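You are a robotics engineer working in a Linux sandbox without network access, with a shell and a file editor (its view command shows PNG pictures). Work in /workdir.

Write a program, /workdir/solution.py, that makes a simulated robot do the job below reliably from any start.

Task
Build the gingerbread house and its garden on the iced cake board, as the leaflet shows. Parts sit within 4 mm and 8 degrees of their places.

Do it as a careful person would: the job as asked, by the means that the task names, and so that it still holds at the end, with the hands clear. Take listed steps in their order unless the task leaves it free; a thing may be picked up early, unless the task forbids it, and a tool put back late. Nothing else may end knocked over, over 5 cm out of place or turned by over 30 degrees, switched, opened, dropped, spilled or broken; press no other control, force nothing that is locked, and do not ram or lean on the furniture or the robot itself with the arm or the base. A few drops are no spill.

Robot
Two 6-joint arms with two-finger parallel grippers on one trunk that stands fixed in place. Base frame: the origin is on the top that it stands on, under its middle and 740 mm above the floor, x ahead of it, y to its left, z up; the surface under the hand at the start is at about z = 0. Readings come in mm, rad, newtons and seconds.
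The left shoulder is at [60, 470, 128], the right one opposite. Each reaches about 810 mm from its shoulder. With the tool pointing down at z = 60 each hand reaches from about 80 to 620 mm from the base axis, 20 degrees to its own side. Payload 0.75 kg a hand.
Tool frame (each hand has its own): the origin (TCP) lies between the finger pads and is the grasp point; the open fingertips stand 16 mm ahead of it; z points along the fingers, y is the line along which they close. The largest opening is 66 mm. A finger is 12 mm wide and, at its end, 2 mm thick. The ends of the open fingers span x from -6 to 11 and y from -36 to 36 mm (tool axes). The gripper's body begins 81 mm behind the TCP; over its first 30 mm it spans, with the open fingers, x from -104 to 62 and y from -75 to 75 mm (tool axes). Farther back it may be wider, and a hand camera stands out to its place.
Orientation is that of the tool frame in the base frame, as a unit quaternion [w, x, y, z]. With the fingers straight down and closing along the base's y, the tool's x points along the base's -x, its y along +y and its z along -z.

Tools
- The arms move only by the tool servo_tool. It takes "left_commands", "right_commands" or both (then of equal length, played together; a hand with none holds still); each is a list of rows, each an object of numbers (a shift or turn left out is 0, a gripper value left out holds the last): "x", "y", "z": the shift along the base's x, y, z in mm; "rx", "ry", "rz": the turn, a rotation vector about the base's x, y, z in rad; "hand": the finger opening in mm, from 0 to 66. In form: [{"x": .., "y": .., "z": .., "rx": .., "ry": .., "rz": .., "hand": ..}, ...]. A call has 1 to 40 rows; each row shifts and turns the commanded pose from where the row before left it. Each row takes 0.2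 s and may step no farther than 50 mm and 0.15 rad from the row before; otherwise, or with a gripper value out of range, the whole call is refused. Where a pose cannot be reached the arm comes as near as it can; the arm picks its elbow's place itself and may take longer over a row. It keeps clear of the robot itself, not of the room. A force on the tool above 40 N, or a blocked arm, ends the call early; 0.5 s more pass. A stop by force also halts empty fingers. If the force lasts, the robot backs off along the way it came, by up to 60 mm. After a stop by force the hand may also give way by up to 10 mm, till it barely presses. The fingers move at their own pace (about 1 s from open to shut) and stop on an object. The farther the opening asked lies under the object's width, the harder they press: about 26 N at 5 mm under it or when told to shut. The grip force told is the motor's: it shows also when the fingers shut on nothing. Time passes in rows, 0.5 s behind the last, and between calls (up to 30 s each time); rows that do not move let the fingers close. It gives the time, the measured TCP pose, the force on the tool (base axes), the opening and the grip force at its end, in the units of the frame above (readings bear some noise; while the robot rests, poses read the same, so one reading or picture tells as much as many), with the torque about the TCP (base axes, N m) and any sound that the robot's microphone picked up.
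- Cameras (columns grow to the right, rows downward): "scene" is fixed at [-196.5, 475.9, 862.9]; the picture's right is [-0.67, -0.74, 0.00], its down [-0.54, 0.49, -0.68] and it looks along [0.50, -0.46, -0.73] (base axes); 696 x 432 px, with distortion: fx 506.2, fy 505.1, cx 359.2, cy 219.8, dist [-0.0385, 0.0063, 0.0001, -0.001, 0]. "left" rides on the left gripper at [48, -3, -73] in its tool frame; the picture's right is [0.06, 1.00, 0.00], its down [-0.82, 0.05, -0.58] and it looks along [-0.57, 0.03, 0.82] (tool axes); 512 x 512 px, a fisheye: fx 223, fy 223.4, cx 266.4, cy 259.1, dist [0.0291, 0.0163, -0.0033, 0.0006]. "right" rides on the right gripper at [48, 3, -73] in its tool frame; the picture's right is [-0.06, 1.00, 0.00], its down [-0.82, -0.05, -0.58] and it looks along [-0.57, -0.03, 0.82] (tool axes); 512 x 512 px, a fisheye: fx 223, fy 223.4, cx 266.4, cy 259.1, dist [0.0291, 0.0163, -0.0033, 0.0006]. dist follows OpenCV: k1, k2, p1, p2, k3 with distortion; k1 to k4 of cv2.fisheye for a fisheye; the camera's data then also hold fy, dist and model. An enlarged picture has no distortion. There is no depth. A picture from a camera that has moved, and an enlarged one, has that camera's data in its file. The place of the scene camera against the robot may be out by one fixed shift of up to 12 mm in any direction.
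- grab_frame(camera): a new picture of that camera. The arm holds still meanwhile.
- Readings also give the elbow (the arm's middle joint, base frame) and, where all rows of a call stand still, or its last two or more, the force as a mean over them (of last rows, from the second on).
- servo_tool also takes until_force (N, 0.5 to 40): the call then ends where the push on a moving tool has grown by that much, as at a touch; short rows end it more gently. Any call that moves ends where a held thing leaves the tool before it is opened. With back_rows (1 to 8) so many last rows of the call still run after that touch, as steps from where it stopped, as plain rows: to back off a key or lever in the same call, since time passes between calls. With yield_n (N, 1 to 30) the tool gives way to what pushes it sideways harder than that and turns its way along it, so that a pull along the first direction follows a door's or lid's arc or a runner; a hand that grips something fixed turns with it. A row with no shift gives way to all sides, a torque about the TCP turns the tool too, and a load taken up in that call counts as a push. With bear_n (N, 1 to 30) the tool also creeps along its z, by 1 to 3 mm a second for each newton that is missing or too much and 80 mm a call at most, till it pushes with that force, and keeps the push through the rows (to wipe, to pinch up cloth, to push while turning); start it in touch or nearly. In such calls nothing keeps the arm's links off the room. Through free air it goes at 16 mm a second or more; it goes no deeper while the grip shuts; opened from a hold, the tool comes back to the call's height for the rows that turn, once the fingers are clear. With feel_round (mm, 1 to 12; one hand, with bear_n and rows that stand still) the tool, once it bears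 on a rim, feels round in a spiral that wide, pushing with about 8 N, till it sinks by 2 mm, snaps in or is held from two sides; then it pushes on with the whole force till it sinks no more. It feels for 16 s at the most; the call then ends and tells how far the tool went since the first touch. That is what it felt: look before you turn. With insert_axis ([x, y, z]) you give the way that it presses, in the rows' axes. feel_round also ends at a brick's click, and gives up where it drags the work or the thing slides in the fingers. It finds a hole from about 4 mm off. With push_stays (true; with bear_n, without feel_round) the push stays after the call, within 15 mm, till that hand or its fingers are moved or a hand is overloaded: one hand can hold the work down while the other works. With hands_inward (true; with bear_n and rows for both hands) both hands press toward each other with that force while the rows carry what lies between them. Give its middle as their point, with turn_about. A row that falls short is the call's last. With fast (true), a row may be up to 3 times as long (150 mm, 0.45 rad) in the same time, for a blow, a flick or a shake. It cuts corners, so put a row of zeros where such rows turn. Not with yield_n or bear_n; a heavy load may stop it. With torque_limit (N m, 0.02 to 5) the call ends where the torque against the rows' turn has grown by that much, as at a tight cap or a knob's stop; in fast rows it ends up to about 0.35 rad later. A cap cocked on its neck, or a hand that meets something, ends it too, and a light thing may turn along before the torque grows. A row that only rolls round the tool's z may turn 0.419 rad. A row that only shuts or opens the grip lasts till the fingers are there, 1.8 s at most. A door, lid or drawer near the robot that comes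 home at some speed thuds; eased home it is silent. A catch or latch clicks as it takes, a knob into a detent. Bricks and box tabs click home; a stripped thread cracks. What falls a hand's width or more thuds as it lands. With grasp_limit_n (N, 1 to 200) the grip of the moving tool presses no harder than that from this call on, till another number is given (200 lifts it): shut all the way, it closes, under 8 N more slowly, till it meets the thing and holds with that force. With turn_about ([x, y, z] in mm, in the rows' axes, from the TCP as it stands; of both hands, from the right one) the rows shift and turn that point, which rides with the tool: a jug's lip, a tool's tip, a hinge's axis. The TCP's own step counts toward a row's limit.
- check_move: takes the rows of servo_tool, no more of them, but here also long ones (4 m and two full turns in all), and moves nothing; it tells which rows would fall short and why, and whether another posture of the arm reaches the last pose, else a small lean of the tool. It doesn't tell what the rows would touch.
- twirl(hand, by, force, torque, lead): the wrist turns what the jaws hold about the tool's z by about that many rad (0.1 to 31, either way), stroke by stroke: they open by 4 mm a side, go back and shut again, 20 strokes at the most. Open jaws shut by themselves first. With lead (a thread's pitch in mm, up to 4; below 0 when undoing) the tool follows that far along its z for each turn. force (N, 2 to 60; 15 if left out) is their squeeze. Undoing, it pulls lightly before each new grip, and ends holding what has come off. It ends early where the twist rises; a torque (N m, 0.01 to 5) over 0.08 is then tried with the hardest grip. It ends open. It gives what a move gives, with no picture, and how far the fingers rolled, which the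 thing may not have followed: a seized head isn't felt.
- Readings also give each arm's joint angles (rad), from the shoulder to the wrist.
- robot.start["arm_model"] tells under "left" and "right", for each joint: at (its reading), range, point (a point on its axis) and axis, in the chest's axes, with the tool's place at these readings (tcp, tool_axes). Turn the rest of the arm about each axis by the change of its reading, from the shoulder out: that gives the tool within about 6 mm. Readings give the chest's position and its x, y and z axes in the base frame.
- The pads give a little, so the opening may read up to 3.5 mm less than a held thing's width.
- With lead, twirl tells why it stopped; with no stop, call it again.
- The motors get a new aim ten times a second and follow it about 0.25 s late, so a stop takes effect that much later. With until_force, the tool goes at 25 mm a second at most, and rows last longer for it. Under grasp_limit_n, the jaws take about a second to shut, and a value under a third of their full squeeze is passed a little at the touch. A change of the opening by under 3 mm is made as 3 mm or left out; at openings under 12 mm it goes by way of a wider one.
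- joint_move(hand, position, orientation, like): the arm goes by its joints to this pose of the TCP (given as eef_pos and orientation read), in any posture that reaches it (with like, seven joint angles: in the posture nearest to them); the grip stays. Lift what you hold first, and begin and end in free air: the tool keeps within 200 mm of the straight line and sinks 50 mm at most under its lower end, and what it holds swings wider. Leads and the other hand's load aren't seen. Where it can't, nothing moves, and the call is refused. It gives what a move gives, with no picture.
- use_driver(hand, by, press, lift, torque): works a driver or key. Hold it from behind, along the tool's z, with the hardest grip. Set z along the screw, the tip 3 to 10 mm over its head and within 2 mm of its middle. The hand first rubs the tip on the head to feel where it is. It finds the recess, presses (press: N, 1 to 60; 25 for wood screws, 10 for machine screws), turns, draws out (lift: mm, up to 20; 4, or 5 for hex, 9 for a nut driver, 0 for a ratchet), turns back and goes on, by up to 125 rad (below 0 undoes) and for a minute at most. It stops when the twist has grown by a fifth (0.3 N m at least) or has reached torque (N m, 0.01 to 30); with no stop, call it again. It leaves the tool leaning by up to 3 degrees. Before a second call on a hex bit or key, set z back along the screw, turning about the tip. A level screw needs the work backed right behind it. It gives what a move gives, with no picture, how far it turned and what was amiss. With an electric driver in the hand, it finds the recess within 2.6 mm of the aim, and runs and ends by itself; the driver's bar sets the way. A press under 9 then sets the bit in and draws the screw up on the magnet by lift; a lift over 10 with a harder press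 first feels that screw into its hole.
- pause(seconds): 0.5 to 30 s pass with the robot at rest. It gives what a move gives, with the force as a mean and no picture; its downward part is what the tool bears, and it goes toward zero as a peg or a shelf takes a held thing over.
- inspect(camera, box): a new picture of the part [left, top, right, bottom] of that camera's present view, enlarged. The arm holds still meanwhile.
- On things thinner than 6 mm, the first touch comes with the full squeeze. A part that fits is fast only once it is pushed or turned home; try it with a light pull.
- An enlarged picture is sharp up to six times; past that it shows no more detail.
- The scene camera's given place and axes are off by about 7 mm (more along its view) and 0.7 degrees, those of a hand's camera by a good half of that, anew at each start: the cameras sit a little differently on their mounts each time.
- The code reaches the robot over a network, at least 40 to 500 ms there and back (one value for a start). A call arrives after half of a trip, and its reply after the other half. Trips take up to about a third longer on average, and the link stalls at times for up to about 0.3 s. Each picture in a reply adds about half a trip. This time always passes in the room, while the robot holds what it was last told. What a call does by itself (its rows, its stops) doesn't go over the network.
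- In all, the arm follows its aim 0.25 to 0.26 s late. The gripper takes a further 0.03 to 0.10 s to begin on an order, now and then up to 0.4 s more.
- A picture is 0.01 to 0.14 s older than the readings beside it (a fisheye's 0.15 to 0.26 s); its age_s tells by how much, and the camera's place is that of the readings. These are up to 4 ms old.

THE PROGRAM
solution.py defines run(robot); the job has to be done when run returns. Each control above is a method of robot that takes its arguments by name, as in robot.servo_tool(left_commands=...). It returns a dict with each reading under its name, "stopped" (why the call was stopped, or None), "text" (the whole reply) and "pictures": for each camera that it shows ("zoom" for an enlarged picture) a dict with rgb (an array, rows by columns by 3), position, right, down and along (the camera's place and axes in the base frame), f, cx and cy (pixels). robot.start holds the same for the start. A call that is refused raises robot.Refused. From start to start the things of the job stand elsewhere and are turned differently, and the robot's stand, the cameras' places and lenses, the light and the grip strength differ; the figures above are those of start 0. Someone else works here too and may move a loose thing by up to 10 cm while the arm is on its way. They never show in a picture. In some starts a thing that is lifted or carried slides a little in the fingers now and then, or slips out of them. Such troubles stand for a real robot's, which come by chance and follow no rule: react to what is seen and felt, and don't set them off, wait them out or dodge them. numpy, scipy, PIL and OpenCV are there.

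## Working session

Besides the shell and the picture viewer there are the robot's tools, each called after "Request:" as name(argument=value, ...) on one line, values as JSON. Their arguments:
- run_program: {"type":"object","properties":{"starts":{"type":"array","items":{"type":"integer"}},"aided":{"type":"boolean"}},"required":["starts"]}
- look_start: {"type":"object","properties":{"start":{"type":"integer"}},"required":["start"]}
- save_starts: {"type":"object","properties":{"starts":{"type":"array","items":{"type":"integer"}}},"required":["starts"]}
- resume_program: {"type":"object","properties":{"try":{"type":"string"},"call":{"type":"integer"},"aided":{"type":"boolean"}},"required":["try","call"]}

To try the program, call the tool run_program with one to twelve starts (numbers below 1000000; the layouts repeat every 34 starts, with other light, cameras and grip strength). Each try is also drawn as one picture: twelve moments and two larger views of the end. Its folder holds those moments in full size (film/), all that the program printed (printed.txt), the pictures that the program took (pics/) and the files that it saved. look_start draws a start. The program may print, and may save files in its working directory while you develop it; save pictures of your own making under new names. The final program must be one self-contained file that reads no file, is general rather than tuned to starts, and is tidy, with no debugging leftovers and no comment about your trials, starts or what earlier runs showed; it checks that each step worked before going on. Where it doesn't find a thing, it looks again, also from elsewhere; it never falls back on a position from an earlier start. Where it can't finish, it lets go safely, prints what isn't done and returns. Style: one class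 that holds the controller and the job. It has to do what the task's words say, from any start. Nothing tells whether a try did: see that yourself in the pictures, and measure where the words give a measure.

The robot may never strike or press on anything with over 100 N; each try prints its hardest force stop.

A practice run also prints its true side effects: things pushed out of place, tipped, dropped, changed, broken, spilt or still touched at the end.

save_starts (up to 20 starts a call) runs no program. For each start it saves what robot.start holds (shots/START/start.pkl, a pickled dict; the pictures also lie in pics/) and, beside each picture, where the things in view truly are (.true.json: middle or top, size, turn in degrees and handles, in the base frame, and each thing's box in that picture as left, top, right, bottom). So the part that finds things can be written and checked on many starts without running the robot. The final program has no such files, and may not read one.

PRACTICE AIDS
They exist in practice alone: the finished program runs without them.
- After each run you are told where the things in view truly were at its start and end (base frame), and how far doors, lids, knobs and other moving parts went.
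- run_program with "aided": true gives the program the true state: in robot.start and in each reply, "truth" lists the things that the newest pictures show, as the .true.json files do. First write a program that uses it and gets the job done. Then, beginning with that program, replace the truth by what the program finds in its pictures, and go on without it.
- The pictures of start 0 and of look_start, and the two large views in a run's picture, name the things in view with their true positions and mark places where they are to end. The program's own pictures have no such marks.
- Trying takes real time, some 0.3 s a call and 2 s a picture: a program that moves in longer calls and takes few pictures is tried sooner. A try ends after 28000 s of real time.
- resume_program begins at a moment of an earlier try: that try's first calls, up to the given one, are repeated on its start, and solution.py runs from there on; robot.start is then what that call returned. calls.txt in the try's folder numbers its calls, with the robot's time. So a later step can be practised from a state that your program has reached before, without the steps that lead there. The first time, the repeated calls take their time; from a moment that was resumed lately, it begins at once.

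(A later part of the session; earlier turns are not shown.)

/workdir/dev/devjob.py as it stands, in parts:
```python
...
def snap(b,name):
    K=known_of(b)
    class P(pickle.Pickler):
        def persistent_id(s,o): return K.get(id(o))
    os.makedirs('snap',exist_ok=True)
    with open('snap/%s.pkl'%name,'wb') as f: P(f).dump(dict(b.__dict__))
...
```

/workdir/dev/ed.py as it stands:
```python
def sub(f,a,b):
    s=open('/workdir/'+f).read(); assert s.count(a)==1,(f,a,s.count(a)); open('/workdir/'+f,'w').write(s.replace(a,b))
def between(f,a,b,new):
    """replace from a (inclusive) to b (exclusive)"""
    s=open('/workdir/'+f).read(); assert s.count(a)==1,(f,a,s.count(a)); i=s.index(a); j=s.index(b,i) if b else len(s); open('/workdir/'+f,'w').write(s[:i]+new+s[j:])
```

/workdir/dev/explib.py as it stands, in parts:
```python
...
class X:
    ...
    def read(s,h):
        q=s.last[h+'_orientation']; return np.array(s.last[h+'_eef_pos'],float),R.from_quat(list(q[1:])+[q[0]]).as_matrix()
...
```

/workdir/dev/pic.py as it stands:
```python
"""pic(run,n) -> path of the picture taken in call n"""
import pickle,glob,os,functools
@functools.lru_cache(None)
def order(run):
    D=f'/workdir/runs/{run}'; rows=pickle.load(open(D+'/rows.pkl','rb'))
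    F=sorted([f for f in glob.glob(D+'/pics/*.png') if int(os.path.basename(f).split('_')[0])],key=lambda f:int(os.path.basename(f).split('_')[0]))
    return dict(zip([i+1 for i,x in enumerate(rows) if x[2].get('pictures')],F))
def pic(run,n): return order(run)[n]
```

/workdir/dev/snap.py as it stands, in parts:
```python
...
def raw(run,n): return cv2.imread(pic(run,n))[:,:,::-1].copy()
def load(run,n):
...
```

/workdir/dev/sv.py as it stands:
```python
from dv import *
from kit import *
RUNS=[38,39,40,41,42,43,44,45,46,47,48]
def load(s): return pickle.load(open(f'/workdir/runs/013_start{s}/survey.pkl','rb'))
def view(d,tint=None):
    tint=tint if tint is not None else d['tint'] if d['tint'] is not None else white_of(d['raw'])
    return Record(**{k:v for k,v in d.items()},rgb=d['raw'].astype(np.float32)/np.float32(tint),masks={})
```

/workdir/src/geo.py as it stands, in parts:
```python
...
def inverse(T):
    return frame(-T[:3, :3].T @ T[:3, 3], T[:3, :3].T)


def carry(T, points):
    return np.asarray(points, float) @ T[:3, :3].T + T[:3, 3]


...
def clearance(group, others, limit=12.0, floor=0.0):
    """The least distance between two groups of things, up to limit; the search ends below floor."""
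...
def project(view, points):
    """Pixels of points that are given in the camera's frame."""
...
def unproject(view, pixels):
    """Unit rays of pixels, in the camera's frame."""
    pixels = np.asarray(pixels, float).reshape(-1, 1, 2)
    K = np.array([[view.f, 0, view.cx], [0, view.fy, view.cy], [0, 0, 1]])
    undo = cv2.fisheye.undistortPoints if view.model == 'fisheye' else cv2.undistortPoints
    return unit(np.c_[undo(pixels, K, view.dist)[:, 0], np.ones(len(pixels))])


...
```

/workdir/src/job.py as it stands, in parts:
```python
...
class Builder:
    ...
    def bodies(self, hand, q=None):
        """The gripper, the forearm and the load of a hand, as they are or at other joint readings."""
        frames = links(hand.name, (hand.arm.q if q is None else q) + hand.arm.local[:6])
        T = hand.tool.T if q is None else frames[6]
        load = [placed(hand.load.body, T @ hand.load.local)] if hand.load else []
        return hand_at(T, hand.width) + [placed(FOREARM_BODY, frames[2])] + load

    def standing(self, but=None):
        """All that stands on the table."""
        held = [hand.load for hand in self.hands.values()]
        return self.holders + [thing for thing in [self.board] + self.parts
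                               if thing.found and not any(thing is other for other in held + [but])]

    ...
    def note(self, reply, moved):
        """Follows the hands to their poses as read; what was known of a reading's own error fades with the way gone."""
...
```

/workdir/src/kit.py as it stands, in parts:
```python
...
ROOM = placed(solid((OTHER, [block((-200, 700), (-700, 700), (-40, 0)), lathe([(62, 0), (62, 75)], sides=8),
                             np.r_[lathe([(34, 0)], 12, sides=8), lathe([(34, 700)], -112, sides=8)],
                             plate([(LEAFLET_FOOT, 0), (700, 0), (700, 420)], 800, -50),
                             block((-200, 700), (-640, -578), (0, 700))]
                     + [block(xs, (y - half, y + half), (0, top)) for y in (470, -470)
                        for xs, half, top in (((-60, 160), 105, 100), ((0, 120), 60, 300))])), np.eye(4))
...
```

View /workdir/runs/022_start171/film.png

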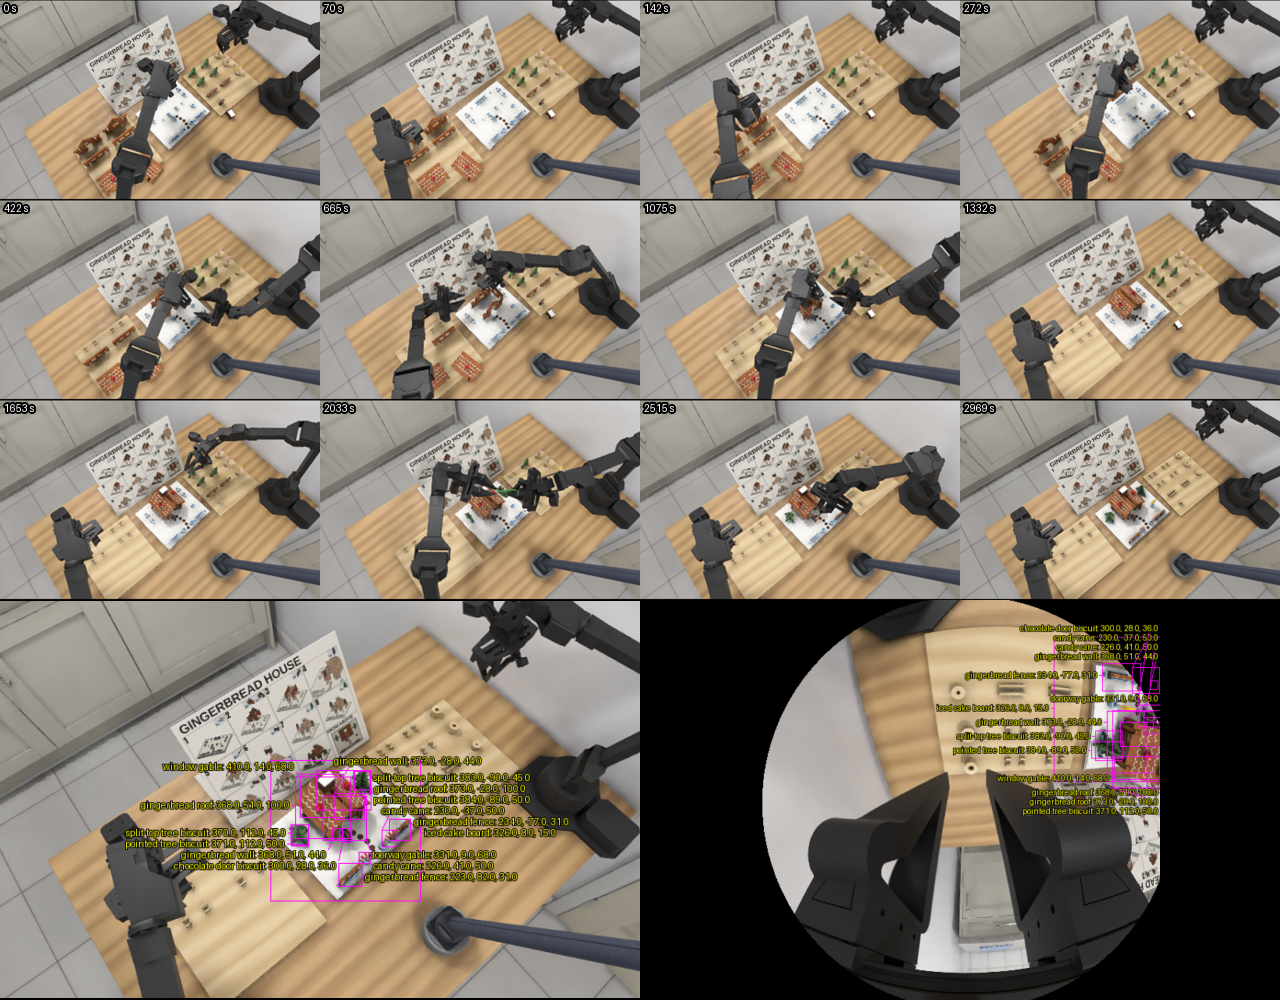

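```bash
cd /workdir && grep -n "chimney" runs/022_start171/log.txt | head -40 | cut -c1-200; cat dev/seg.py
```

```text
66:[72 276s] FOUND chimney [ 147. -196.    0.] yaw 171 up 1.00 score 0.57 gain 1775
747:[649 1242s] ROUTE chimney [('right', array([ 0.,  0., 24.]), array([-0.5 ,  0.  , -0.87]))] 1.115577214565122
750:[653 1251s]   see r chimney q0.01 [] moved [0. 0. 0.] [0. 0. 0.] 
751:[654 1252s]   see r chimney q0.04 [] moved [0. 0. 0.] [0. 0. 0.] 
752:[654 1252s] TROUBLE chimney the chimney is not where it was
761:RuntimeError: the chimney is not where it was
793:[699 1353s] FOUND chimney [ 435. -139.   99.] yaw -148 up 0.68 score 0.34 gain 485
795:[699 1353s] ROUTE chimney [('right', array([ 0.,  0., 24.]), array([-0.71,  0.  , -0.71]))] 1.9569571441141502
797:[702 1361s]   see r chimney q0.30 [] moved [0. 0. 0.] [0. 0. 0.] 
798:[703 1362s]   see r chimney q0.30 [] moved [0. 0. 0.] [0. 0. 0.] 
799:[703 1362s] TROUBLE chimney the chimney is not where it was
808:RuntimeError: the chimney is not where it was
853:[770 1542s] FOUND chimney [ 144. -108.    1.] yaw -11 up 1.00 score 0.57 gain 4662
855:[770 1542s] ROUTE chimney [('left', array([ 0.,  0., 24.]), array([-0.  , -0.26, -0.97]))] 1.0336418849070155
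857:[773 1561s]   see l chimney q0.92 ['297/313 0.11'] moved [ 0.2 -0.  -0.2] [-1.1 -0.3  4.9] 
862:[777 1565s]   see l chimney q0.88 ['347/383 0.14'] moved [-0.3 -0.1 -0.1] [ 0.   0.2 -0.1] 
883:[798 1612s]   see lr chimney q0.86 ['343/386 0.08', '131/136 0.21'] moved [-0.8 -0.5 -0. ] [-0.2  0.5  0.2] 
889:[800 1616s]   see lr chimney q0.86 ['354/401 0.16', '120/122 0.68'] moved [ 0. -0.  0.] [ 0. -0. -0.] 
897:[803 1621s]   see lr chimney q0.79 ['342/404 0.11', '102/133 0.17'] moved [0.2 0.1 0.2] [0.1 0.1 0.1] 
898:[803 1621s] ROOM chimney 8.0
921:[822 1659s]   see lr chimney q0.65 ['308/393 0.08', '71/117 0.27'] moved [ 0.1 -0.  -0.2] [-0.   0.1  0. ] 
927:[827 1670s]   see lr chimney q0.78 ['225/268 0.38', '148/200 0.15'] moved [0.1 0.1 0.7] [ 1.3 -0.1  0.1] 
928:[827 1670s] PLACED chimney attempt 0 True miss 0.84 mm 0.64 deg
1794:[1567 3282s]   see r chimney q0.64 ['22/33 0.15'] moved [ 0.3 -0.1  0.2] [-0.8  0.3  0.5] 
1806:[1570 3293s]   see l chimney q0.60 ['22/31 0.30'] moved [0.5 0.5 0.1] [ 0.3  0.1 -0.3] 
1817:[1572 3300s]   see l chimney q0.73 ['24/39 0.19'] moved [ 0.1 -0.  -0.2] [-0.9  0.1 -0.5] 
1829:[1575 3307s]   see r chimney q0.50 ['18/36 0.24'] moved [ 0.   0.  -0.3] [ 0.8 -0.   0.3] 
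1838:[1575 3308s] OVER chimney fit 2.47 miss 1.22 mm 0.34 deg
"""seg.py run name k: the log of the k-th fitting of a part, thinned"""
import sys,re
L=open('/workdir/runs/%s/log.txt'%sys.argv[1]).read().split('\n'); idx=[i for i,l in enumerate(L) if 'ROUTE '+sys.argv[2] in l]; i=idx[int(sys.argv[3])]
j=next(k for k in range(i+1,len(L)) if 'ROUTE' in L[k] or k==len(L)-1); seg=L[i:j]
g=max([k for k,l in enumerate(seg) if 'grasped' in l] or [0]); print(seg[0][:250]); seg=seg[g:]
for k,l in enumerate(seg):
    if 'squash' in l or ' board q' in l or l.startswith(' ') or 'round' in l: continue
    if '  app' in l and k+1<len(seg) and '  app' in seg[k+1]: continue
    if '  down' in l and k+2<len(seg) and '  down' in seg[k+2] and k%2: continue
    print(re.sub(r" +"," ",re.sub(r"\['.*'\] ","",re.sub(r'^\[(\d+) \d+s\]',r'\1',l)))[:140])
```

```bash
cd /workdir && ls -la runs/022_start*/survey*.pkl; du -sh runs/022_start171; sed -n 762,800p runs/022_start171/log.txt | cut -c1-160; cat dev/resurvey.py dev/trace.py dev/svshow.py; df -h /workdir | tail -1
```

```text
-rw-r--r-- 1 agent agent 9449476 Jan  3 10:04 runs/022_start170/survey79.pkl
-rw-r--r-- 1 agent agent 9449476 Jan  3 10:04 runs/022_start171/survey72.pkl
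-rw-r--r-- 1 agent agent 9449476 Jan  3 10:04 runs/022_start173/survey73.pkl
-rw-r--r-- 1 agent agent 9449476 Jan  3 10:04 runs/022_start177/survey77.pkl
122M	runs/022_start171
[656 1255s] way right 1 [ 17. -14.  98.  -0.  96.  17.]
[658 1261s] way right 1 [ 79.  -4.  83.  -6. 110. -43.]
[660 1266s] way right 1 [ 31.   4.  86.  28. 111. 127.]
[663 1272s] way right 1 [ 63.  16.  71.   8. 116. 155.]
[665 1275s] way right 1 [ 84.  14.  75.  -8. 114. 113.]
[667 1277s] way right 2 [105.  -3. 100. -22. 101.  46.]
[669 1281s] way right 2 [ -0. -31. 126.  39. 100.  91.]
[672 1290s] way right 1 [ 17. -14.  98.  -0.  96.  17.]
[673 1293s] way left 1 [ 42.   0.  78.  -2. 109. -22.]
[675 1295s] way left 1 [  25.   13.   75.   12.  109. -156.]
[677 1300s] way left 1 [  -0.  -12.   98.   25.   98. -149.]
[679 1303s] way left 1 [ -2. -37. 118.  25.  90. -34.]
[681 1308s] way left 2 [ 68.   1.  84. -16. 107. 122.]
[683 1314s] way left 1 [ 46.  16.  71.  -4. 112. 162.]
[685 1317s] way left 1 [ 17. -14.  98.  -0.  96.  17.]
[686 1321s] way right 1 [ 29.  -2.  81.   6. 111.  30.]
[688 1323s] way right 1 [ 15.  13.  78.  18. 112. 140.]
[690 1327s] way right 1 [ 45.  15.  72.  -5. 115. 163.]
[692 1330s] way right 1 [ 67.   0.  84. -17. 110. 122.]
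[694 1333s] way right 2 [ -3. -37. 119.  24.  93. -34.]
[696 1338s] way right 1 [ -3.   6.  82.  29. 109. -29.]
[698 1342s] way right 1 [ 17. -14.  98.  -0.  96.  17.]
[699 1353s] SURVEY 18 views 10 found
[699 1353s] FOUND split-top tree [ 365. -291.    8.] yaw 92 up 1.00 score 0.48 gain 2256
[699 1353s] FOUND split-top tree [ 363. -201.    9.] yaw 92 up 1.00 score 0.47 gain 2204
[699 1353s] FOUND pointed tree [ 429. -290.    7.] yaw 93 up 1.00 score 0.47 gain 1928
[699 1353s] FOUND pointed tree [ 428. -200.    8.] yaw 89 up 1.00 score 0.48 gain 2331
[699 1353s] FOUND fence [ 288. -204.   10.] yaw 91 up 1.00 score 0.45 gain 2034
[699 1353s] FOUND fence [ 288. -300.   10.] yaw 91 up 1.00 score 0.43 gain 1760
[699 1353s] FOUND cane [ 431. -380.   10.] yaw -88 up 1.00 score 0.41 gain 388
[699 1353s] FOUND cane [ 365. -381.   11.] yaw -89 up 1.00 score 0.41 gain 520
[699 1353s] FOUND chimney [ 435. -139.   99.] yaw -148 up 0.68 score 0.34 gain 485
[699 1353s] FOUND lollipop [ 290. -390.   13.] yaw 97 up 1.00 score 0.16 gain 234
[699 1353s] ROUTE chimney [('right', array([ 0.,  0., 24.]), array([-0.71,  0.  , -0.71]))] 1.9569571441141502
[700 1358s] way right 1 [33. 29. 60. 14. 89. 12.]
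[702 1361s]   see r chimney q0.30 [] moved [0. 0. 0.] [0. 0. 0.] 
[703 1362s]   see r chimney q0.30 [] moved [0. 0. 0.] [0. 0. 0.] 
[703 1362s] TROUBLE chimney the chimney is not where it was
  File "solution.py", line 2200, in attempt
"""resurvey.py pkl:name ... : find_parts with expected parts"""
from sv import *
from find import *
import find,re
K=make_kinds(); nm={id(v):k for k,v in K.items()}
NAMES={'gingerbread wall':'wall','gingerbread roof':'roof','split-top tree biscuit':'split-top tree','pointed tree biscuit':'pointed tree','gingerbread fence':'fence','candy cane':'cane','chocolate door biscuit':'door'}
for a in sys.argv[1:]:
    D=pickle.load(open(a,'rb')); n=int(re.search(r'survey(\d+)',a)[1]); d=os.path.dirname(a)
    log=open(d+'/log.txt').read().split('[%d '%n)[0]; astray=re.findall(r'TROUBLE (.*?) (?:induced|a |the |no )',log)[-1]
    rows=pickle.load(open(d+'/rows.pkl','rb')); tr={}
    for r in rows[max(0,n-60):n]:
        for t in r[2].get('truth') or []: tr[(t['name'],*np.round(np.array(t['centre'])/20))]=t
    V=[fixed(view(d)) for d in D['views']]
    known=[placed(board_body() if k=='board' else K[k].body,T) for k,T,f in D['things'] if f]
    ex=[Record(sort=K[k],T=T,holder=K[k].holder if T[2,2]>.98 and abs(T[2,3]-10)<5 else None) for k,T,f in D['things'] if not f and T[:3,3].any()]
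    t=time.time(); want=[K[k] for k,T,f in D['things'] if not f]; find.TRACE.clear(); F=find_parts(V,want,known,ex,K[astray]); out=[]
    for g in F:
        name=nm[id(g.sort)]; me=carry(g.T,g.sort.body.middle); c=[t for t in tr.values() if NAMES.get(t['name'],t['name'])==name]
        if c:
            t_=min(c,key=lambda t:np.linalg.norm(me-t['centre'])); e=np.linalg.norm(me-t_['centre'])
            if e>7 or hasattr(g,'score'): out.append('%s %.0fmm up%.2f g%d f%.2f'%(name,e,g.T[2,2],g.gain,g.gain/max(g.size,1)))
        elif hasattr(g,'score'): out.append('%s ? %s up%.2f g%d f%.2f'%(name,me.round(),g.T[2,2],g.gain,g.gain/max(g.size,1)))
    print(a.split('/')[-2][-3:],n,astray,'%d/%d %.0fs'%(len(F),len(want),time.time()-t),' '.join('%s%.2f'%(nm[id(g.sort)][:3],g.gain/max(g.size,1)) for g in find.TRACE[0]),'||','; '.join(out),flush=True)
"""trace.py pkl... : the finder's trace for small parts"""
from sv import *
from find import *
import find
K=make_kinds(); nm={id(v):k for k,v in K.items()}
for a in sys.argv[1:]:
    D=pickle.load(open(a,'rb')); V=[fixed(view(d)) for d in D['views']]
    known=[placed(board_body() if k=='board' else K[k].body,T) for k,T,f in D['things'] if f]
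    find.TRACE.clear(); F=find_parts(V,[K[k] for k,T,f in D['things'] if not f],known)
    print(a.split('/')[-2:],len(F))
    for c,m,at,b in find.TRACE[1:]:
        if c in (COCOA,YELLOW) or b.gain<0.3*b.size: print('  ',c,'mass %.2f'%m,at,nm[id(b.sort)],b.T[:3,3].round(),'up %.2f s%.2f g%d sh%.2f'%(b.T[2,2],b.score,b.gain,b.gain/max(b.size,1)))
"""svshow.py pkl x y z half [n]: crops of the survey pictures round a point, with the found parts' outlines"""
from sv import *
from find import *
K=make_kinds()
def crops(D,p,half,n=12,found=None,size=300):
    out=[]
    for d in D['views']:
        v=view(d); loc=carry(inverse(v.T),p); r=np.linalg.norm(loc)
        if loc[2]<0.5*r or r>480: continue
        c=project(v,loc); h=half*v.f/r
        if c[1]>v.cy+85: continue
        s=size/(2*h); M=np.array([[s,0,size/2-s*c[0]],[0,s,size/2-s*c[1]]]); im=cv2.warpAffine(np.ascontiguousarray(v.raw[:,:,::-1]),M,(size,size),flags=cv2.INTER_CUBIC)
        for name,T in (D['found'] if found is None else found):
            if np.linalg.norm(carry(T,K[name].body.middle)-p)<half*1.5:
                pts=carry(T,rim(K[name].body,T,v.T[:3,3],1.5/v.f)[0]); px=project(v,carry(inverse(v.T),pts))*s+M[:,2]
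                for q in px: cv2.circle(im,tuple(int(a) for a in q),1,(255,0,255),-1)
        out.append((r,im))
    ims=[im for r,im in sorted(out,key=lambda x:x[0])][:n]
    while len(ims)%4: ims.append(np.zeros((size,size,3),np.uint8))
    return np.vstack([np.hstack(ims[k:k+4]) for k in range(0,len(ims),4)])
if __name__=='__main__':
    cv2.imwrite('/workdir/tmp/sv.png',crops(pickle.load(open(sys.argv[1],'rb')),np.array([float(a) for a in sys.argv[2:5]]),float(sys.argv[5]),int(sys.argv[6]) if len(sys.argv)>6 else 8))
/dev/vda        252G  9.8G   72G  13% /
```

```bash
cd /workdir && ls runs/*/survey*.pkl | wc -l; ls runs/02[01]*/survey*.pkl | tr '\n' ' '; echo; f=runs/022_start177/log.txt; grep -n "FOUND roof\|FOUND cane" $f | cut -c1-120; awk '/^\[(51[0-9]|52[0-9]) /' $f | grep -v "  app" | cut -c1-150; echo; awk '/^\[(108[0-9]|109[0-9]|1100|121[0-9]|122[0-7]) /' $f | cut -c1-170
```

```text
171
runs/020_start102/survey228.pkl runs/020_start102/survey305.pkl runs/020_start102/survey376.pkl runs/020_start102/survey464.pkl runs/020_start102/survey738.pkl runs/020_start102/survey79.pkl runs/020_start102/survey916.pkl runs/020_start103/survey135.pkl runs/020_start103/survey370.pkl runs/020_start103/survey497.pkl runs/020_start103/survey73.pkl runs/020_start104/survey1088.pkl runs/020_start104/survey1156.pkl runs/020_start104/survey1224.pkl runs/020_start104/survey1292.pkl runs/020_start104/survey1360.pkl runs/020_start104/survey142.pkl runs/020_start104/survey283.pkl runs/020_start104/survey359.pkl runs/020_start104/survey435.pkl runs/020_start104/survey511.pkl runs/020_start104/survey587.pkl runs/020_start104/survey651.pkl runs/020_start104/survey725.pkl runs/020_start104/survey78.pkl runs/020_start104/survey790.pkl runs/020_start104/survey855.pkl runs/020_start104/survey920.pkl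 runs/020_start104/survey984.pkl runs/020_start105/survey1127.pkl runs/020_start105/survey139.pkl runs/020_start105/survey1721.pkl runs/020_start105/survey353.pkl runs/020_start105/survey509.pkl runs/020_start105/survey593.pkl runs/020_start105/survey676.pkl runs/020_start105/survey74.pkl runs/020_start105/survey759.pkl runs/020_start105/survey845.pkl runs/020_start105/survey911.pkl runs/020_start105/survey999.pkl runs/020_start106/survey139.pkl runs/020_start106/survey341.pkl runs/020_start106/survey454.pkl runs/020_start106/survey595.pkl runs/020_start106/survey74.pkl runs/020_start107/survey1028.pkl runs/020_start107/survey1056.pkl runs/020_start107/survey1084.pkl runs/020_start107/survey143.pkl runs/020_start107/survey264.pkl runs/020_start107/survey341.pkl runs/020_start107/survey463.pkl runs/020_start107/survey537.pkl runs/020_start107/survey616.pkl runs/020_start107/survey696.pkl runs/020_start107/survey76.pkl runs/020_start107/survey777.pkl runs/020_start107/survey845.pkl runs/020_start107/survey873.pkl runs/020_start107/survey901.pkl runs/021_start138/survey78.pkl runs/021_start139/survey73.pkl runs/021_start141/survey76.pkl runs/021_start144/survey76.pkl runs/021_start146/survey74.pkl runs/021_start150/survey75.pkl runs/021_start152/survey78.pkl runs/021_start154/survey74.pkl 
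55:[77 287s] FOUND roof [256. 412.   7.] yaw 124 up 1.00 score 0.57 gain 12027
56:[77 287s] FOUND roof [223. 226.   9.] yaw 6 up 1.00 score 0.56 gain 13365
69:[77 287s] FOUND cane [ 428. -387.   11.] yaw -91 up 1.00 score 0.39 gain 456
70:[77 287s] FOUND cane [ 362. -386.   12.] yaw -90 up 1.00 score 0.41 gain 400
1348:[1148 2456s] FOUND cane [ 362. -386.   12.] yaw -91 up 1.00 score 0.40 gain 1124
1349:[1148 2456s] FOUND cane [ 427. -386.   11.] yaw -90 up 1.00 score 0.41 gain 1108
1479:[1274 2763s] FOUND cane [ 362. -387.   12.] yaw -89 up 1.00 score 0.41 gain 1218
[511 987s] grasped 6.1 7.0 [-0.14  0.4  -0.06] [-0.18  0.   -0.21]
[514 992s] way left 1 [ 17. -14.  98.  -0.  96.  17.]
[515 995s] way right 1 [ 58.   9.  71.  18.  74. 132.]
[517 1000s]   squash 0.975 width 5.9 of 7.0
[517 1000s]   see r roof q0.81 ['175/191 0.09'] moved [-0.6 -0.1 -0.9] [-0.9  0.4  0.3] 
[517 1000s]   round 14 of 14
[517 1000s] TROUBLE roof the roof lies the other way round
[517 1001s] ROUTE roof [('right', array([ 50., -16.,   3.]), array([-0.97,  0.24,  0.01])), ('left', array([ 0.,  0., 16.]), array([-0.35, -0.61, -0.7
[517 1001s] way right 1 [65. 18. 52.  2. 92. 36.]
[519 1007s]   squash 0.982 width 5.9 of 7.0
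[519 1007s]   see r roof q0.74 ['186/215 0.17'] moved [ 0.   0.2 -0.1] [0.1 0.1 0. ] 
[519 1007s]   round 2 of 14
[520 1009s] way left 1 [ 43.   2. 100.  65.  59.  -8.]
[522 1012s]   see l roof q0.68 ['170/220 0.08'] moved [-0.1  0.3  0.4] [ 0.2  0.  -0. ] 
[522 1012s]   round 251 of 348
[522 1012s] TROUBLE roof the roof lies the other way round
[524 1016s] ROUTE roof [('right', array([-50.,  16.,   3.]), array([ 0.97, -0.24,  0.01])), ('left', array([ 0.,  0., 16.]), array([-0.  , -0.87, -0.5
[524 1016s] way left 1 [ 17. -14.  98.  -0.  96.  17.]
[525 1020s] way right 1 [ 58.   8.  72.  19.  72. 132.]
[527 1025s]   squash 0.974 width 5.9 of 7.0
[527 1026s]   see r roof q0.81 ['171/193 0.10'] moved [0.3 0.1 0.1] [ 0.1 -0.3 -0.2] 
[527 1026s]   round 9 of 17
[528 1027s] way left 1 [  45.    8.   84.   46.   72. -140.]

[1080 2299s]   squash 1.000 width 5.9 of 7.0
[1080 2299s]   see rl lollipop q0.60 ['117/186 1.27', '122/128 0.15'] moved [0.1 0.2 0.3] [ 0.1 -0.1 -0.6] 
[1080 2299s] DOWN 0 True height 0.9 top 1.0
[1085 2309s]   see r board q0.94 ['100/105 0.29'] moved [-0.  0. -0.] [0. 0. 0.] 
[1085 2309s]   see l board q0.97 ['241/255 0.24'] moved [ 0. -0. -0.] [ 0.  0. -0.] 
[1085 2309s]   see rl lollipop q0.74 ['79/171 0.20', '129/162 0.15'] moved [ 0.1 -0.5  1. ] [-3.4  1.1 -0.1] 
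[1085 2309s] PLACED lollipop attempt 0 True miss 1.72 mm 3.26 deg
[1085 2311s] ROUTE cane [('right', array([ 0.,  0., 30.]), array([ 0.71,  0.  , -0.71])), ('left', array([ 3.,  0., 64.]), array([-0.5 ,  0.  , -0.87]))] 9.81245719485342
[1085 2311s] way left 1 [ 17. -14.  98.  -0.  96.  17.]
[1087 2317s] way right 2 [ 35.  28.  92. -33.  91. -46.]
[1090 2322s]   see r cane q0.81 ['234/291 0.14'] moved [-0.6  3.  -0.5] [ 1.4 -0.1  1.3] 
[1090 2322s]   round -1316 of 1569
[1090 2322s]   app 23.60 lost 0.0 [-1.35  1.26 -1.24] [1.47 0.17 1.41] None
[1091 2323s]   app 9.50 lost 0.0 [-1.37 -1.66  1.69] [0.62 0.09 0.22] [11.0, 8.3, -2.6]
[1092 2324s]   app 2.79 lost 0.0 [ 0.17 -0.1   0.1 ] [ 0.46 -0.09  0.26] [11.2, 9.7, -3.8]
[1093 2324s]   app 0.51 lost 0.0 [-0.26  0.19 -0.19] [ 0.36 -0.14  0.36] [11.2, 8.3, -3.4]
[1094 2325s]   see r cane q0.69 ['216/319 0.12'] moved [-0.1  0.2 -0.2] [ 0.1  0.  -0. ] 
[1094 2325s]   app 17.65 lost 0.0 [-0.28  0.57 -0.55] [ 0.44 -0.13  0.32] None
[1095 2326s]   app 7.07 lost 0.0 [ 0.75  0.07 -0.07] [ 0.27 -0.01  0.22] [9.1, 8.1, -3.0]
[1096 2327s]   app 4.12 lost 0.0 [ 0.86  0.5  -0.49] [ 0.34 -0.01  0.03] [8.4, 10.4, 5.6]
[1097 2328s]   app 3.99 lost 1.5 [ 0.52  0.58 -0.56] [ 0.19  0.08 -0.18] [2.7, 9.2, 12.1]
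[1098 2329s]   app 3.91 lost 3.1 [ 0.52  0.52 -0.51] [ 0.19  0.08 -0.18] [1.4, 9.3, 15.0]
[1099 2330s]   app 3.86 lost 4.6 [ 0.48  0.56 -0.55] [ 0.15  0.2  -0.32] [-0.6, 10.0, 17.7]
[1100 2330s]   app 4.02 lost 6.3 [ 0.05  0.55 -0.54] [ 0.18  0.32 -0.46] [1.6, 13.2, 20.4]
[1100 2330s] TROUBLE cane the fingers do not get round the cane
[1214 2608s]   see l board q0.90 ['332/383 0.66'] moved [ 0.1  0.  -0. ] [-0.  0. -0.] 
[1214 2609s]   see r board q0.96 ['298/312 0.56'] moved [ 0. -0.  0.] [ 0. -0. -0.] 
[1214 2609s]   see lr cane q0.90 ['148/173 0.70', '261/270 0.23'] moved [ 0.3 -0.2  0.1] [-1.8 -4.1 -0.2] 
[1214 2609s] PLACED cane attempt 0 True miss 1.95 mm 3.86 deg
[1214 2610s] ROUTE cane [('right', array([ 0.,  0., 30.]), array([ 0.71,  0.  , -0.71])), ('left', array([ 3.,  0., 64.]), array([-0.5 ,  0.  , -0.87]))] 9.79109117014440
[1214 2610s] way left 1 [ 17. -14.  98.  -0.  96.  17.]
[1216 2617s] way right 2 [ 40.  19. 106. -30.  88. -39.]
[1218 2622s]   see r cane q0.84 ['236/292 0.14'] moved [ 0.3  2.6 -1.4] [ 0.9 -0.1  1. ] 
[1218 2622s]   round -1230 of 1550
[1218 2622s]   app 23.67 lost 0.0 [ 0.18  0.87 -0.85] [0.48 0.27 1.35] None
[1219 2623s]   app 10.97 lost 0.0 [-1.03  1.29 -1.24] [0.39 0.27 0.76] [7.7, 7.2, -0.8]
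[1220 2624s]   app 4.64 lost 0.0 [-0.63  0.02 -0.01] [0.11 0.25 0.12] [5.6, 6.7, 0.1]
[1221 2625s]   app 2.02 lost 0.0 [-0.2   0.08 -0.07] [0.   0.29 0.01] [5.9, 6.3, 0.0]
[1222 2626s]   app -0.69 lost 0.0 [ 0.06 -0.21  0.2 ] [-0.    0.28 -0.  ] [5.1, 7.4, -0.5]
[1223 2627s]   see r cane q0.70 ['227/315 0.15'] moved [-0.   0.  -0.2] [ 0. -0.  0.] 
[1223 2627s]   app 16.52 lost 0.0 [-0.02 -0.03  0.03] [0.03 0.27 0.05] None
[1224 2628s]   app 6.87 lost 0.0 [ 0.32  0.03 -0.02] [0.2  0.12 0.15] [1.5, 1.9, 4.6]
[1225 2629s]   app 4.80 lost 0.5 [-0.38 -0.   -0.  ] [0.23 0.09 0.07] [2.3, 5.9, 9.6]
[1226 2630s]   app 4.64 lost 2.2 [-0.77 -0.06  0.05] [ 0.37  0.27 -0.35] [2.4, 13.5, 18.4]
[1227 2632s]   app 4.66 lost 4.1 [-0.75 -0.01 -0.  ] [ 0.07  0.57 -0.66] [1.8, 15.5, 21.5]
[1227 2632s] TROUBLE cane the fingers do not get round the cane
```

```bash
cd /workdir/dev && cat snap.py; cat > /workdir/tmp/s1.py <<'P'
import sys; sys.path[:0]=['/workdir/dev']
from snap import *
import cv2,numpy as np
ims=[]
for n in (1090,1094,1218):
    b=load('022_start177',n); im=cv2.imread('/workdir/runs/022_start177/v%04dr.jpg'%n)
    v=[v for v in b.belief.views if v.hand.name=='right'][0]
    for h in b.holders:
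        if h.body is S.SOCKET:
            pts=S.carry(h.T,h.body.dots); px=S.project(v,S.carry(S.inverse(v.T),pts))
            for q in px: cv2.circle(im,tuple(int(a) for a in np.clip(q,-9,999)),1,(255,0,0),-1)
    ims.append(im)
cv2.imwrite('/workdir/tmp/a.png',np.hstack(ims))
P
python3 /workdir/tmp/s1.py
```

```text
"""b=load(run,n): the Builder just after the picture of call n, with today's code; draw(b,views,things,out)"""
import sys,pickle,glob,os,functools,types
sys.path[:0]=['/workdir/src','/workdir/dev']
from job import *
import job
from pic import pic
np.set_printoptions(precision=2,suppress=True,linewidth=200,legacy='1.25')
KINDS=make_kinds(); BOARD=board_body()
def raw(run,n): return cv2.imread(pic(run,n))[:,:,::-1].copy()
def load(run,n):
    class U(pickle.Unpickler):
        def persistent_load(s,k):
            return {'robot':lambda:None,'g':lambda:getattr(job,k[1]),'kinds':lambda:KINDS,'board':lambda:BOARD,'f':lambda:FINGERS[k[1]],'sort':lambda:KINDS[k[1]],
                    'body':lambda:KINDS[k[1]].body,'holder':lambda:KINDS[k[1]].holder,'none':lambda:None}[k[0]]()
    b=Builder.__new__(Builder); b.__dict__.update(U(open(f'/workdir/runs/{run}/snap/{n:04d}.pkl','rb')).load())
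    b.robot=Record(n=n,last={},start=pickle.load(open(f'/workdir/runs/{run}/start.pkl','rb')))
    for v in b.belief.views: v.raw=raw(run,v.n); v.rgb=v.raw.astype(np.float32)/np.float32(v.tint); v.masks={}
    settle(b.belief); return b
Builder.say=lambda s,*a:None
def seen(s,views,thing,quality,lines,before): s.last=(quality,lines,gap(before,thing.T))
Builder.seen=seen
def views(b,k=2): return sorted(b.belief.views,key=lambda v:v.n)[-k:]
def overlay(b,v,things,lines=()):
    im=np.ascontiguousarray(v.raw[:,:,::-1])
    for l in [l for l in lines if l.view is v] or [outline(v,t,b.in_sight(v.hand)) for t in things]:
        if not len(l.points): continue
        for k,p in enumerate(in_picture(l)[0]):
            ok=hasattr(l,'found') and l.found[k]
            cv2.circle(im,tuple(np.round(p*16).astype(int)),14,(0,220,0) if ok else (255,0,255),-1,cv2.LINE_AA,4)
    return im
sys.path.insert(0,'/workdir/tmp')
from montage import montageTraceback (most recent call last):
  File "/workdir/tmp/s1.py", line 6, in <module>
    b=load('022_start177',n); im=cv2.imread('/workdir/runs/022_start177/v%04dr.jpg'%n)
  File "/workdir/dev/snap.py", line 17, in load
    for v in b.belief.views: v.raw=raw(run,v.n); v.rgb=v.raw.astype(np.float32)/np.float32(v.tint); v.masks={}
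                                   ~~~^^^^^^^^^
  File "/workdir/dev/snap.py", line 9, in raw
    def raw(run,n): return cv2.imread(pic(run,n))[:,:,::-1].copy()
                                      ~~~^^^^^^^
  File "/workdir/dev/pic.py", line 8, in pic
    def pic(run,n): return order(run)[n]
                           ~~~~~~~~~~^^^
KeyError: 1085
```

View /workdir/tmp/a.png

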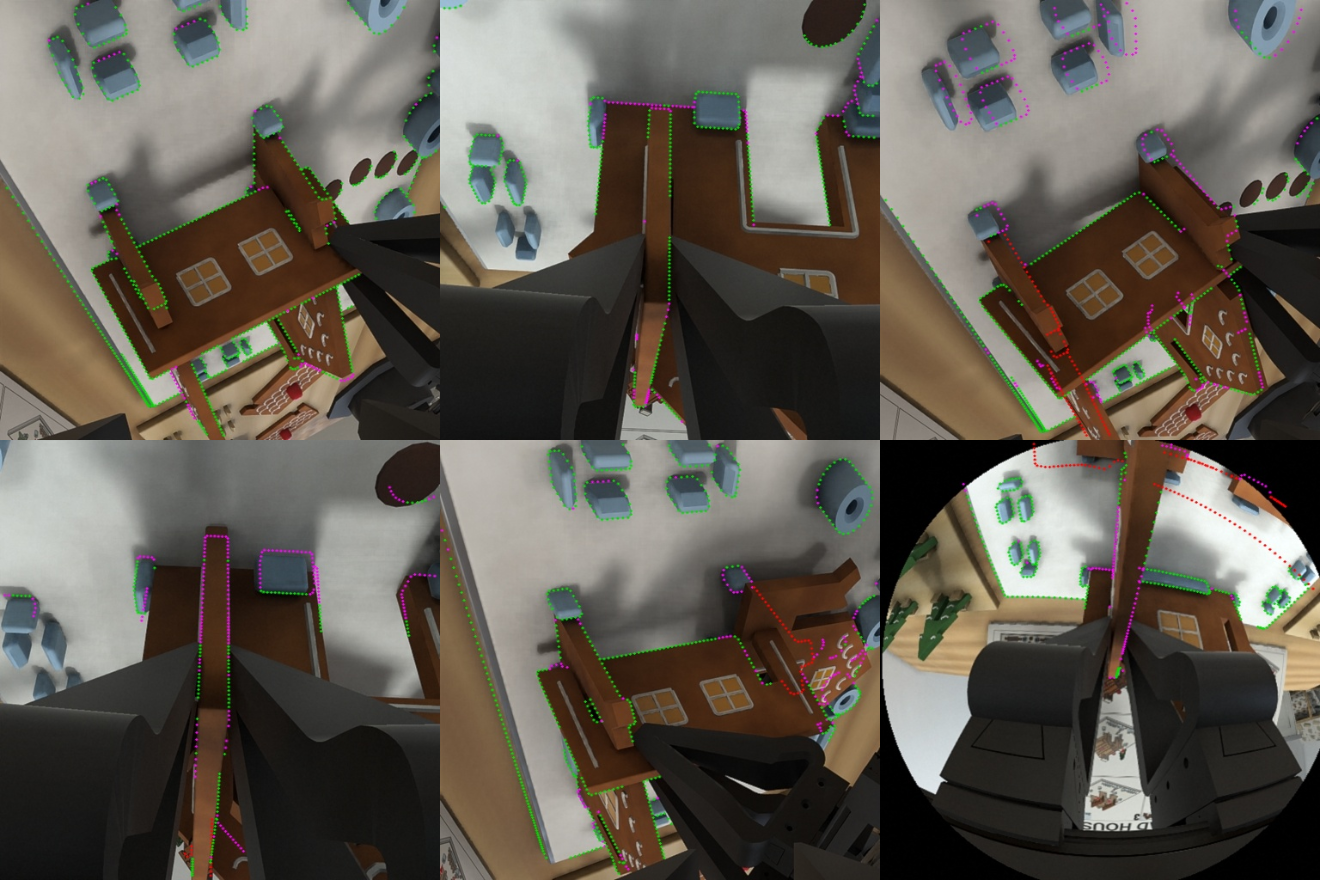

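```bash
cd /workdir/dev && python3 - <<'P'
from ed import *
sub('dev/snap.py',"def raw(run,n): return cv2.imread(pic(run,n))[:,:,::-1].copy()","""def raw(run,n):
    try: f=pic(run,n)
    except KeyError: f=(glob.glob(f'/workdir/runs/{run}/v{n:04d}?.jpg') or [None])[0]
    return cv2.imread(f)[:,:,::-1].copy() if f else np.zeros((512,512,3),np.uint8)""")
P
sed -i 's/S\.//g' /workdir/tmp/s1.py; python3 /workdir/tmp/s1.py && echo ok
```

```text
ok
```

View /workdir/tmp/a.png

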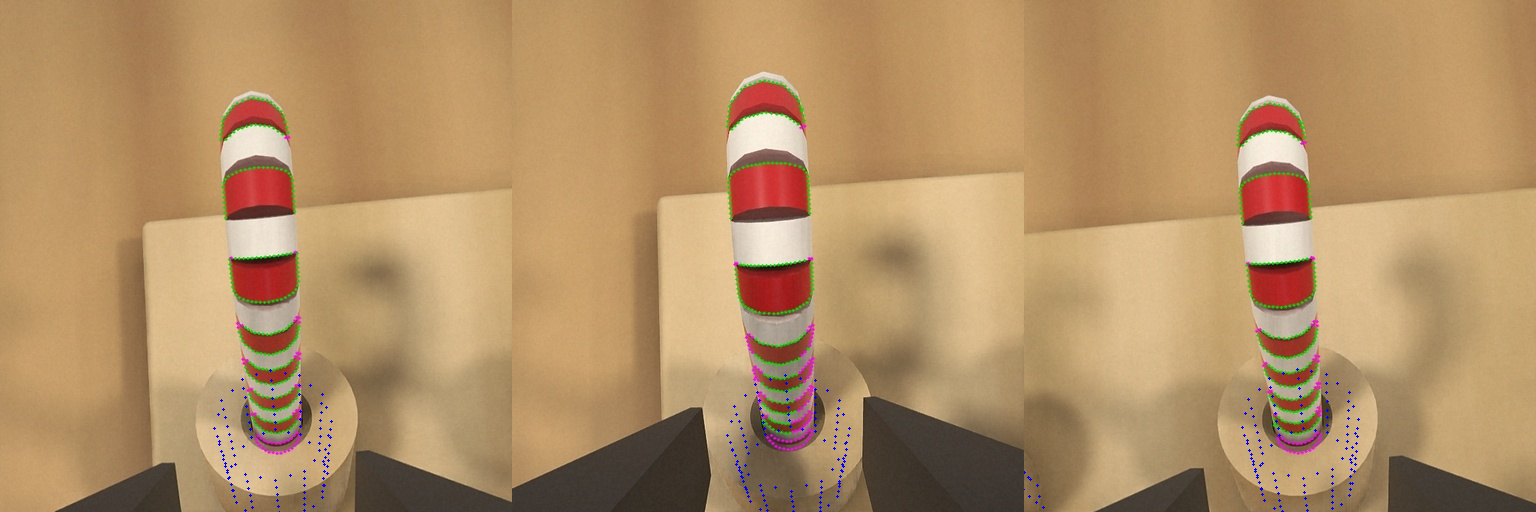

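```bash
cd /workdir/dev && cat > /workdir/tmp/s2.py <<'P'
import sys,re; sys.path[:0]=['/workdir/dev']
from snap import *
for n,c,l,r,lo in ((1090,(277,420),196,358,496),(1218,(274,420),194,354,495)):
    b=load('022_start177',n); v=[v for v in b.belief.views if v.hand.name=='right'][0]
    p=min([p for p in b.parts if p.name=='cane'],key=lambda p:np.linalg.norm(p.T[:3,3]-b.hands['right'].tool.T[:3,3]))
    T=inverse(p.T)@v.T
    for z in (20,22,24,26,28):
        rays=unproject(v,np.array([c,(l,c[1]),(r,c[1]),(c[0],lo)],float))@T[:3,:3].T; pts=T[:3,3]+rays*((z-T[2,3])/rays[:,2])[:,None]
        print(n,z,pts[:,:2].round(1).tolist())
log=open('/workdir/runs/022_start177/log.txt').read().split('\n'); ims=[]
for name in ('lollipop','fence','door','split-top tree','wall','window gable'):
    i=next(k for k,l in enumerate(log) if 'ROUTE '+name in l); l=next(l for l in log[i:] if ' see ' in l); n=int(l[1:].split()[0]); h=l.split('see ')[1][0]
    b=load('022_start177',n); v=[v for v in b.belief.views if v.hand.name[0]==h][0]; im=np.ascontiguousarray(v.raw[:,:,::-1])
    for hd in b.holders:
        loc=carry(inverse(v.T)@hd.T,hd.body.dots)
        for q in project(v,loc[loc[:,2]>10]): cv2.circle(im,tuple(int(a) for a in np.clip(q,-9,999)),2,(255,0,0),-1)
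    ims.append(cv2.resize(im,(440,440),interpolation=cv2.INTER_AREA))
cv2.imwrite('/workdir/tmp/a.png',np.vstack([np.hstack(ims[:3]),np.hstack(ims[3:])]))
P
python3 /workdir/tmp/s2.py
```

```text
1090 20 [[-0.9, -0.8], [-0.1, 12.8], [-1.8, -14.1], [-14.1, -0.2]]
1090 22 [[-1.8, -0.8], [-0.9, 12.5], [-2.7, -13.9], [-14.7, -0.2]]
1090 24 [[-2.7, -0.8], [-1.8, 12.3], [-3.5, -13.8], [-15.4, -0.2]]
1090 26 [[-3.5, -0.8], [-2.7, 12.0], [-4.4, -13.6], [-16.1, -0.3]]
1090 28 [[-4.4, -0.9], [-3.6, 11.8], [-5.2, -13.4], [-16.7, -0.3]]
1218 20 [[-1.1, 0.3], [-0.1, 13.7], [-2.0, -13.0], [-14.1, 0.9]]
1218 22 [[-2.0, 0.2], [-1.0, 13.4], [-2.9, -12.9], [-14.8, 0.8]]
1218 24 [[-2.8, 0.2], [-1.9, 13.1], [-3.7, -12.7], [-15.4, 0.8]]
1218 26 [[-3.7, 0.1], [-2.8, 12.9], [-4.6, -12.5], [-16.1, 0.7]]
1218 28 [[-4.6, 0.0], [-3.7, 12.6], [-5.4, -12.4], [-16.7, 0.6]]
```

View /workdir/tmp/a.png

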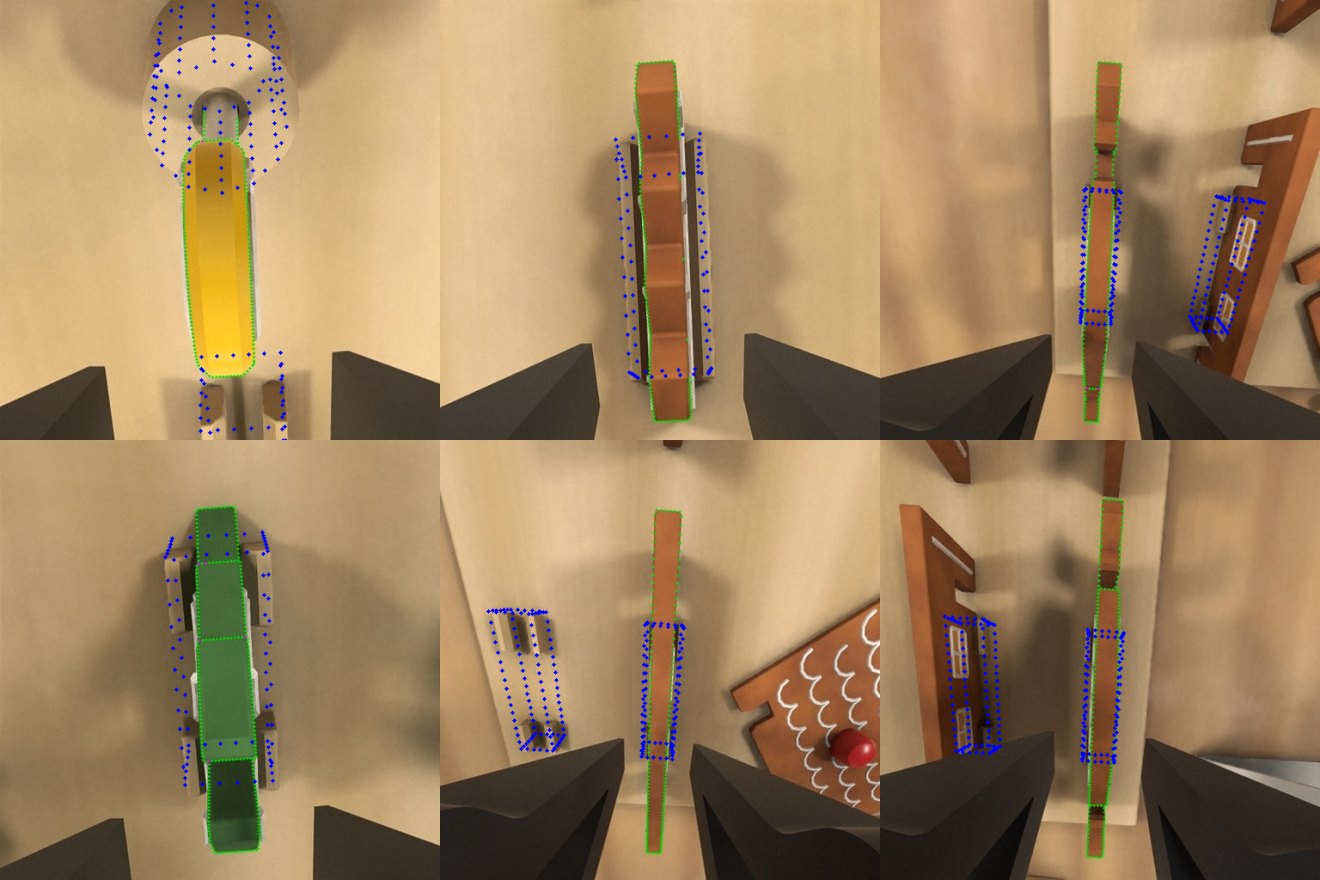

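```bash
cd /workdir/dev && cat > /workdir/tmp/s3.py <<'P'
import sys,re; sys.path[:0]=['/workdir/dev']
from snap import *
rows=pickle.load(open('/workdir/runs/022_start177/rows.pkl','rb'))
for a,z in ((1094,1100),(1223,1227)):
    for n in range(a,z+1):
        r=rows[n-1][2]
        if 'right_ft_force' in r: print(n,r['right_eef_pos'],r['right_ft_force'],r['right_wrist_torque'])
    b=load('022_start177',a); h=b.hands['right']; b.note(rows[z-1][2],h)
    print(h.tool.T.round(2))
    for nm,bd in zip(('f1','f2','palm','fore'),b.bodies(h)):
        c=carry(bd.T,bd.body.corners); print(nm,c[c[:,2].argmin()],[(getattr(t,'name','holder'),t.T[:3,3].round(),round(clearance([bd],[t],30,-20),1)) for t in b.standing()+[ROOM] if clearance([bd],[t],30,-20)<25])
P
python3 /workdir/tmp/s3.py
```

```text
1095 [421.0, -373.1, 49.8] [9.1, 8.1, -3.0] [-0.16, 0.21, -0.18]
1096 [420.8, -375.6, 48.1] [8.4, 10.4, 5.6] [-0.22, 0.25, -0.23]
1097 [421.1, -375.8, 48.1] [2.7, 9.2, 12.1] [-0.15, 0.3, -0.16]
1098 [421.1, -375.8, 48.0] [1.4, 9.3, 15.0] [-0.24, 0.41, -0.26]
1099 [421.1, -375.9, 48.0] [-0.6, 10.0, 17.7] [-0.32, 0.47, -0.28]
1100 [421.5, -375.8, 48.1] [1.6, 13.2, 20.4] [-0.33, 0.58, -0.37]
[[   0.01   -1.      0.01  426.75]
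 [  -0.72   -0.01   -0.69 -372.97]
 [   0.69   -0.     -0.72   48.43]
 [   0.      0.      0.      1.  ]]
f1 [ 414.29 -382.17   36.31] [('holder', array([ 427., -384.,   10.]), 8.7), ('cane', array([ 427., -384.,   10.]), 7.0)]
f2 [ 437.79 -381.91   36.39] [('holder', array([ 427., -384.,   10.]), 8.9), ('cane', array([ 427., -384.,   10.]), 6.9)]
palm [ 399.25 -235.21   42.2 ] [('holder', array([ 426., -204.,   10.]), 20.5), ('holder', array([0., 0., 0.]), 14.4)]
fore [ 428.89 -282.01  161.95] []
1224 [356.3, -373.4, 50.1] [1.5, 1.9, 4.6] [-0.15, 0.23, -0.17]
1225 [357.0, -374.8, 48.6] [2.3, 5.9, 9.6] [-0.22, 0.32, -0.21]
1226 [357.3, -374.9, 48.4] [2.4, 13.5, 18.4] [-0.32, 0.46, -0.28]
1227 [357.2, -375.0, 48.5] [1.8, 15.5, 21.5] [-0.36, 0.56, -0.27]
[[   0.01   -1.      0.02  362.73]
 [  -0.72   -0.02   -0.69 -372.11]
 [   0.69   -0.01   -0.72   48.78]
 [   0.      0.      0.      1.  ]]
f1 [ 350.35 -381.42   36.54] [('holder', array([ 362., -384.,   11.]), 8.7), ('cane', array([ 362., -384.,   11.]), 6.2)]
f2 [ 374.05 -380.93   36.8 ] [('holder', array([ 362., -384.,   11.]), 8.7), ('cane', array([ 362., -384.,   11.]), 7.9)]
palm [ 333.93 -234.62   42.62] [('holder', array([ 362., -205.,   11.]), 19.6)]
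fore [ 364.63 -282.7   165.02] []
```

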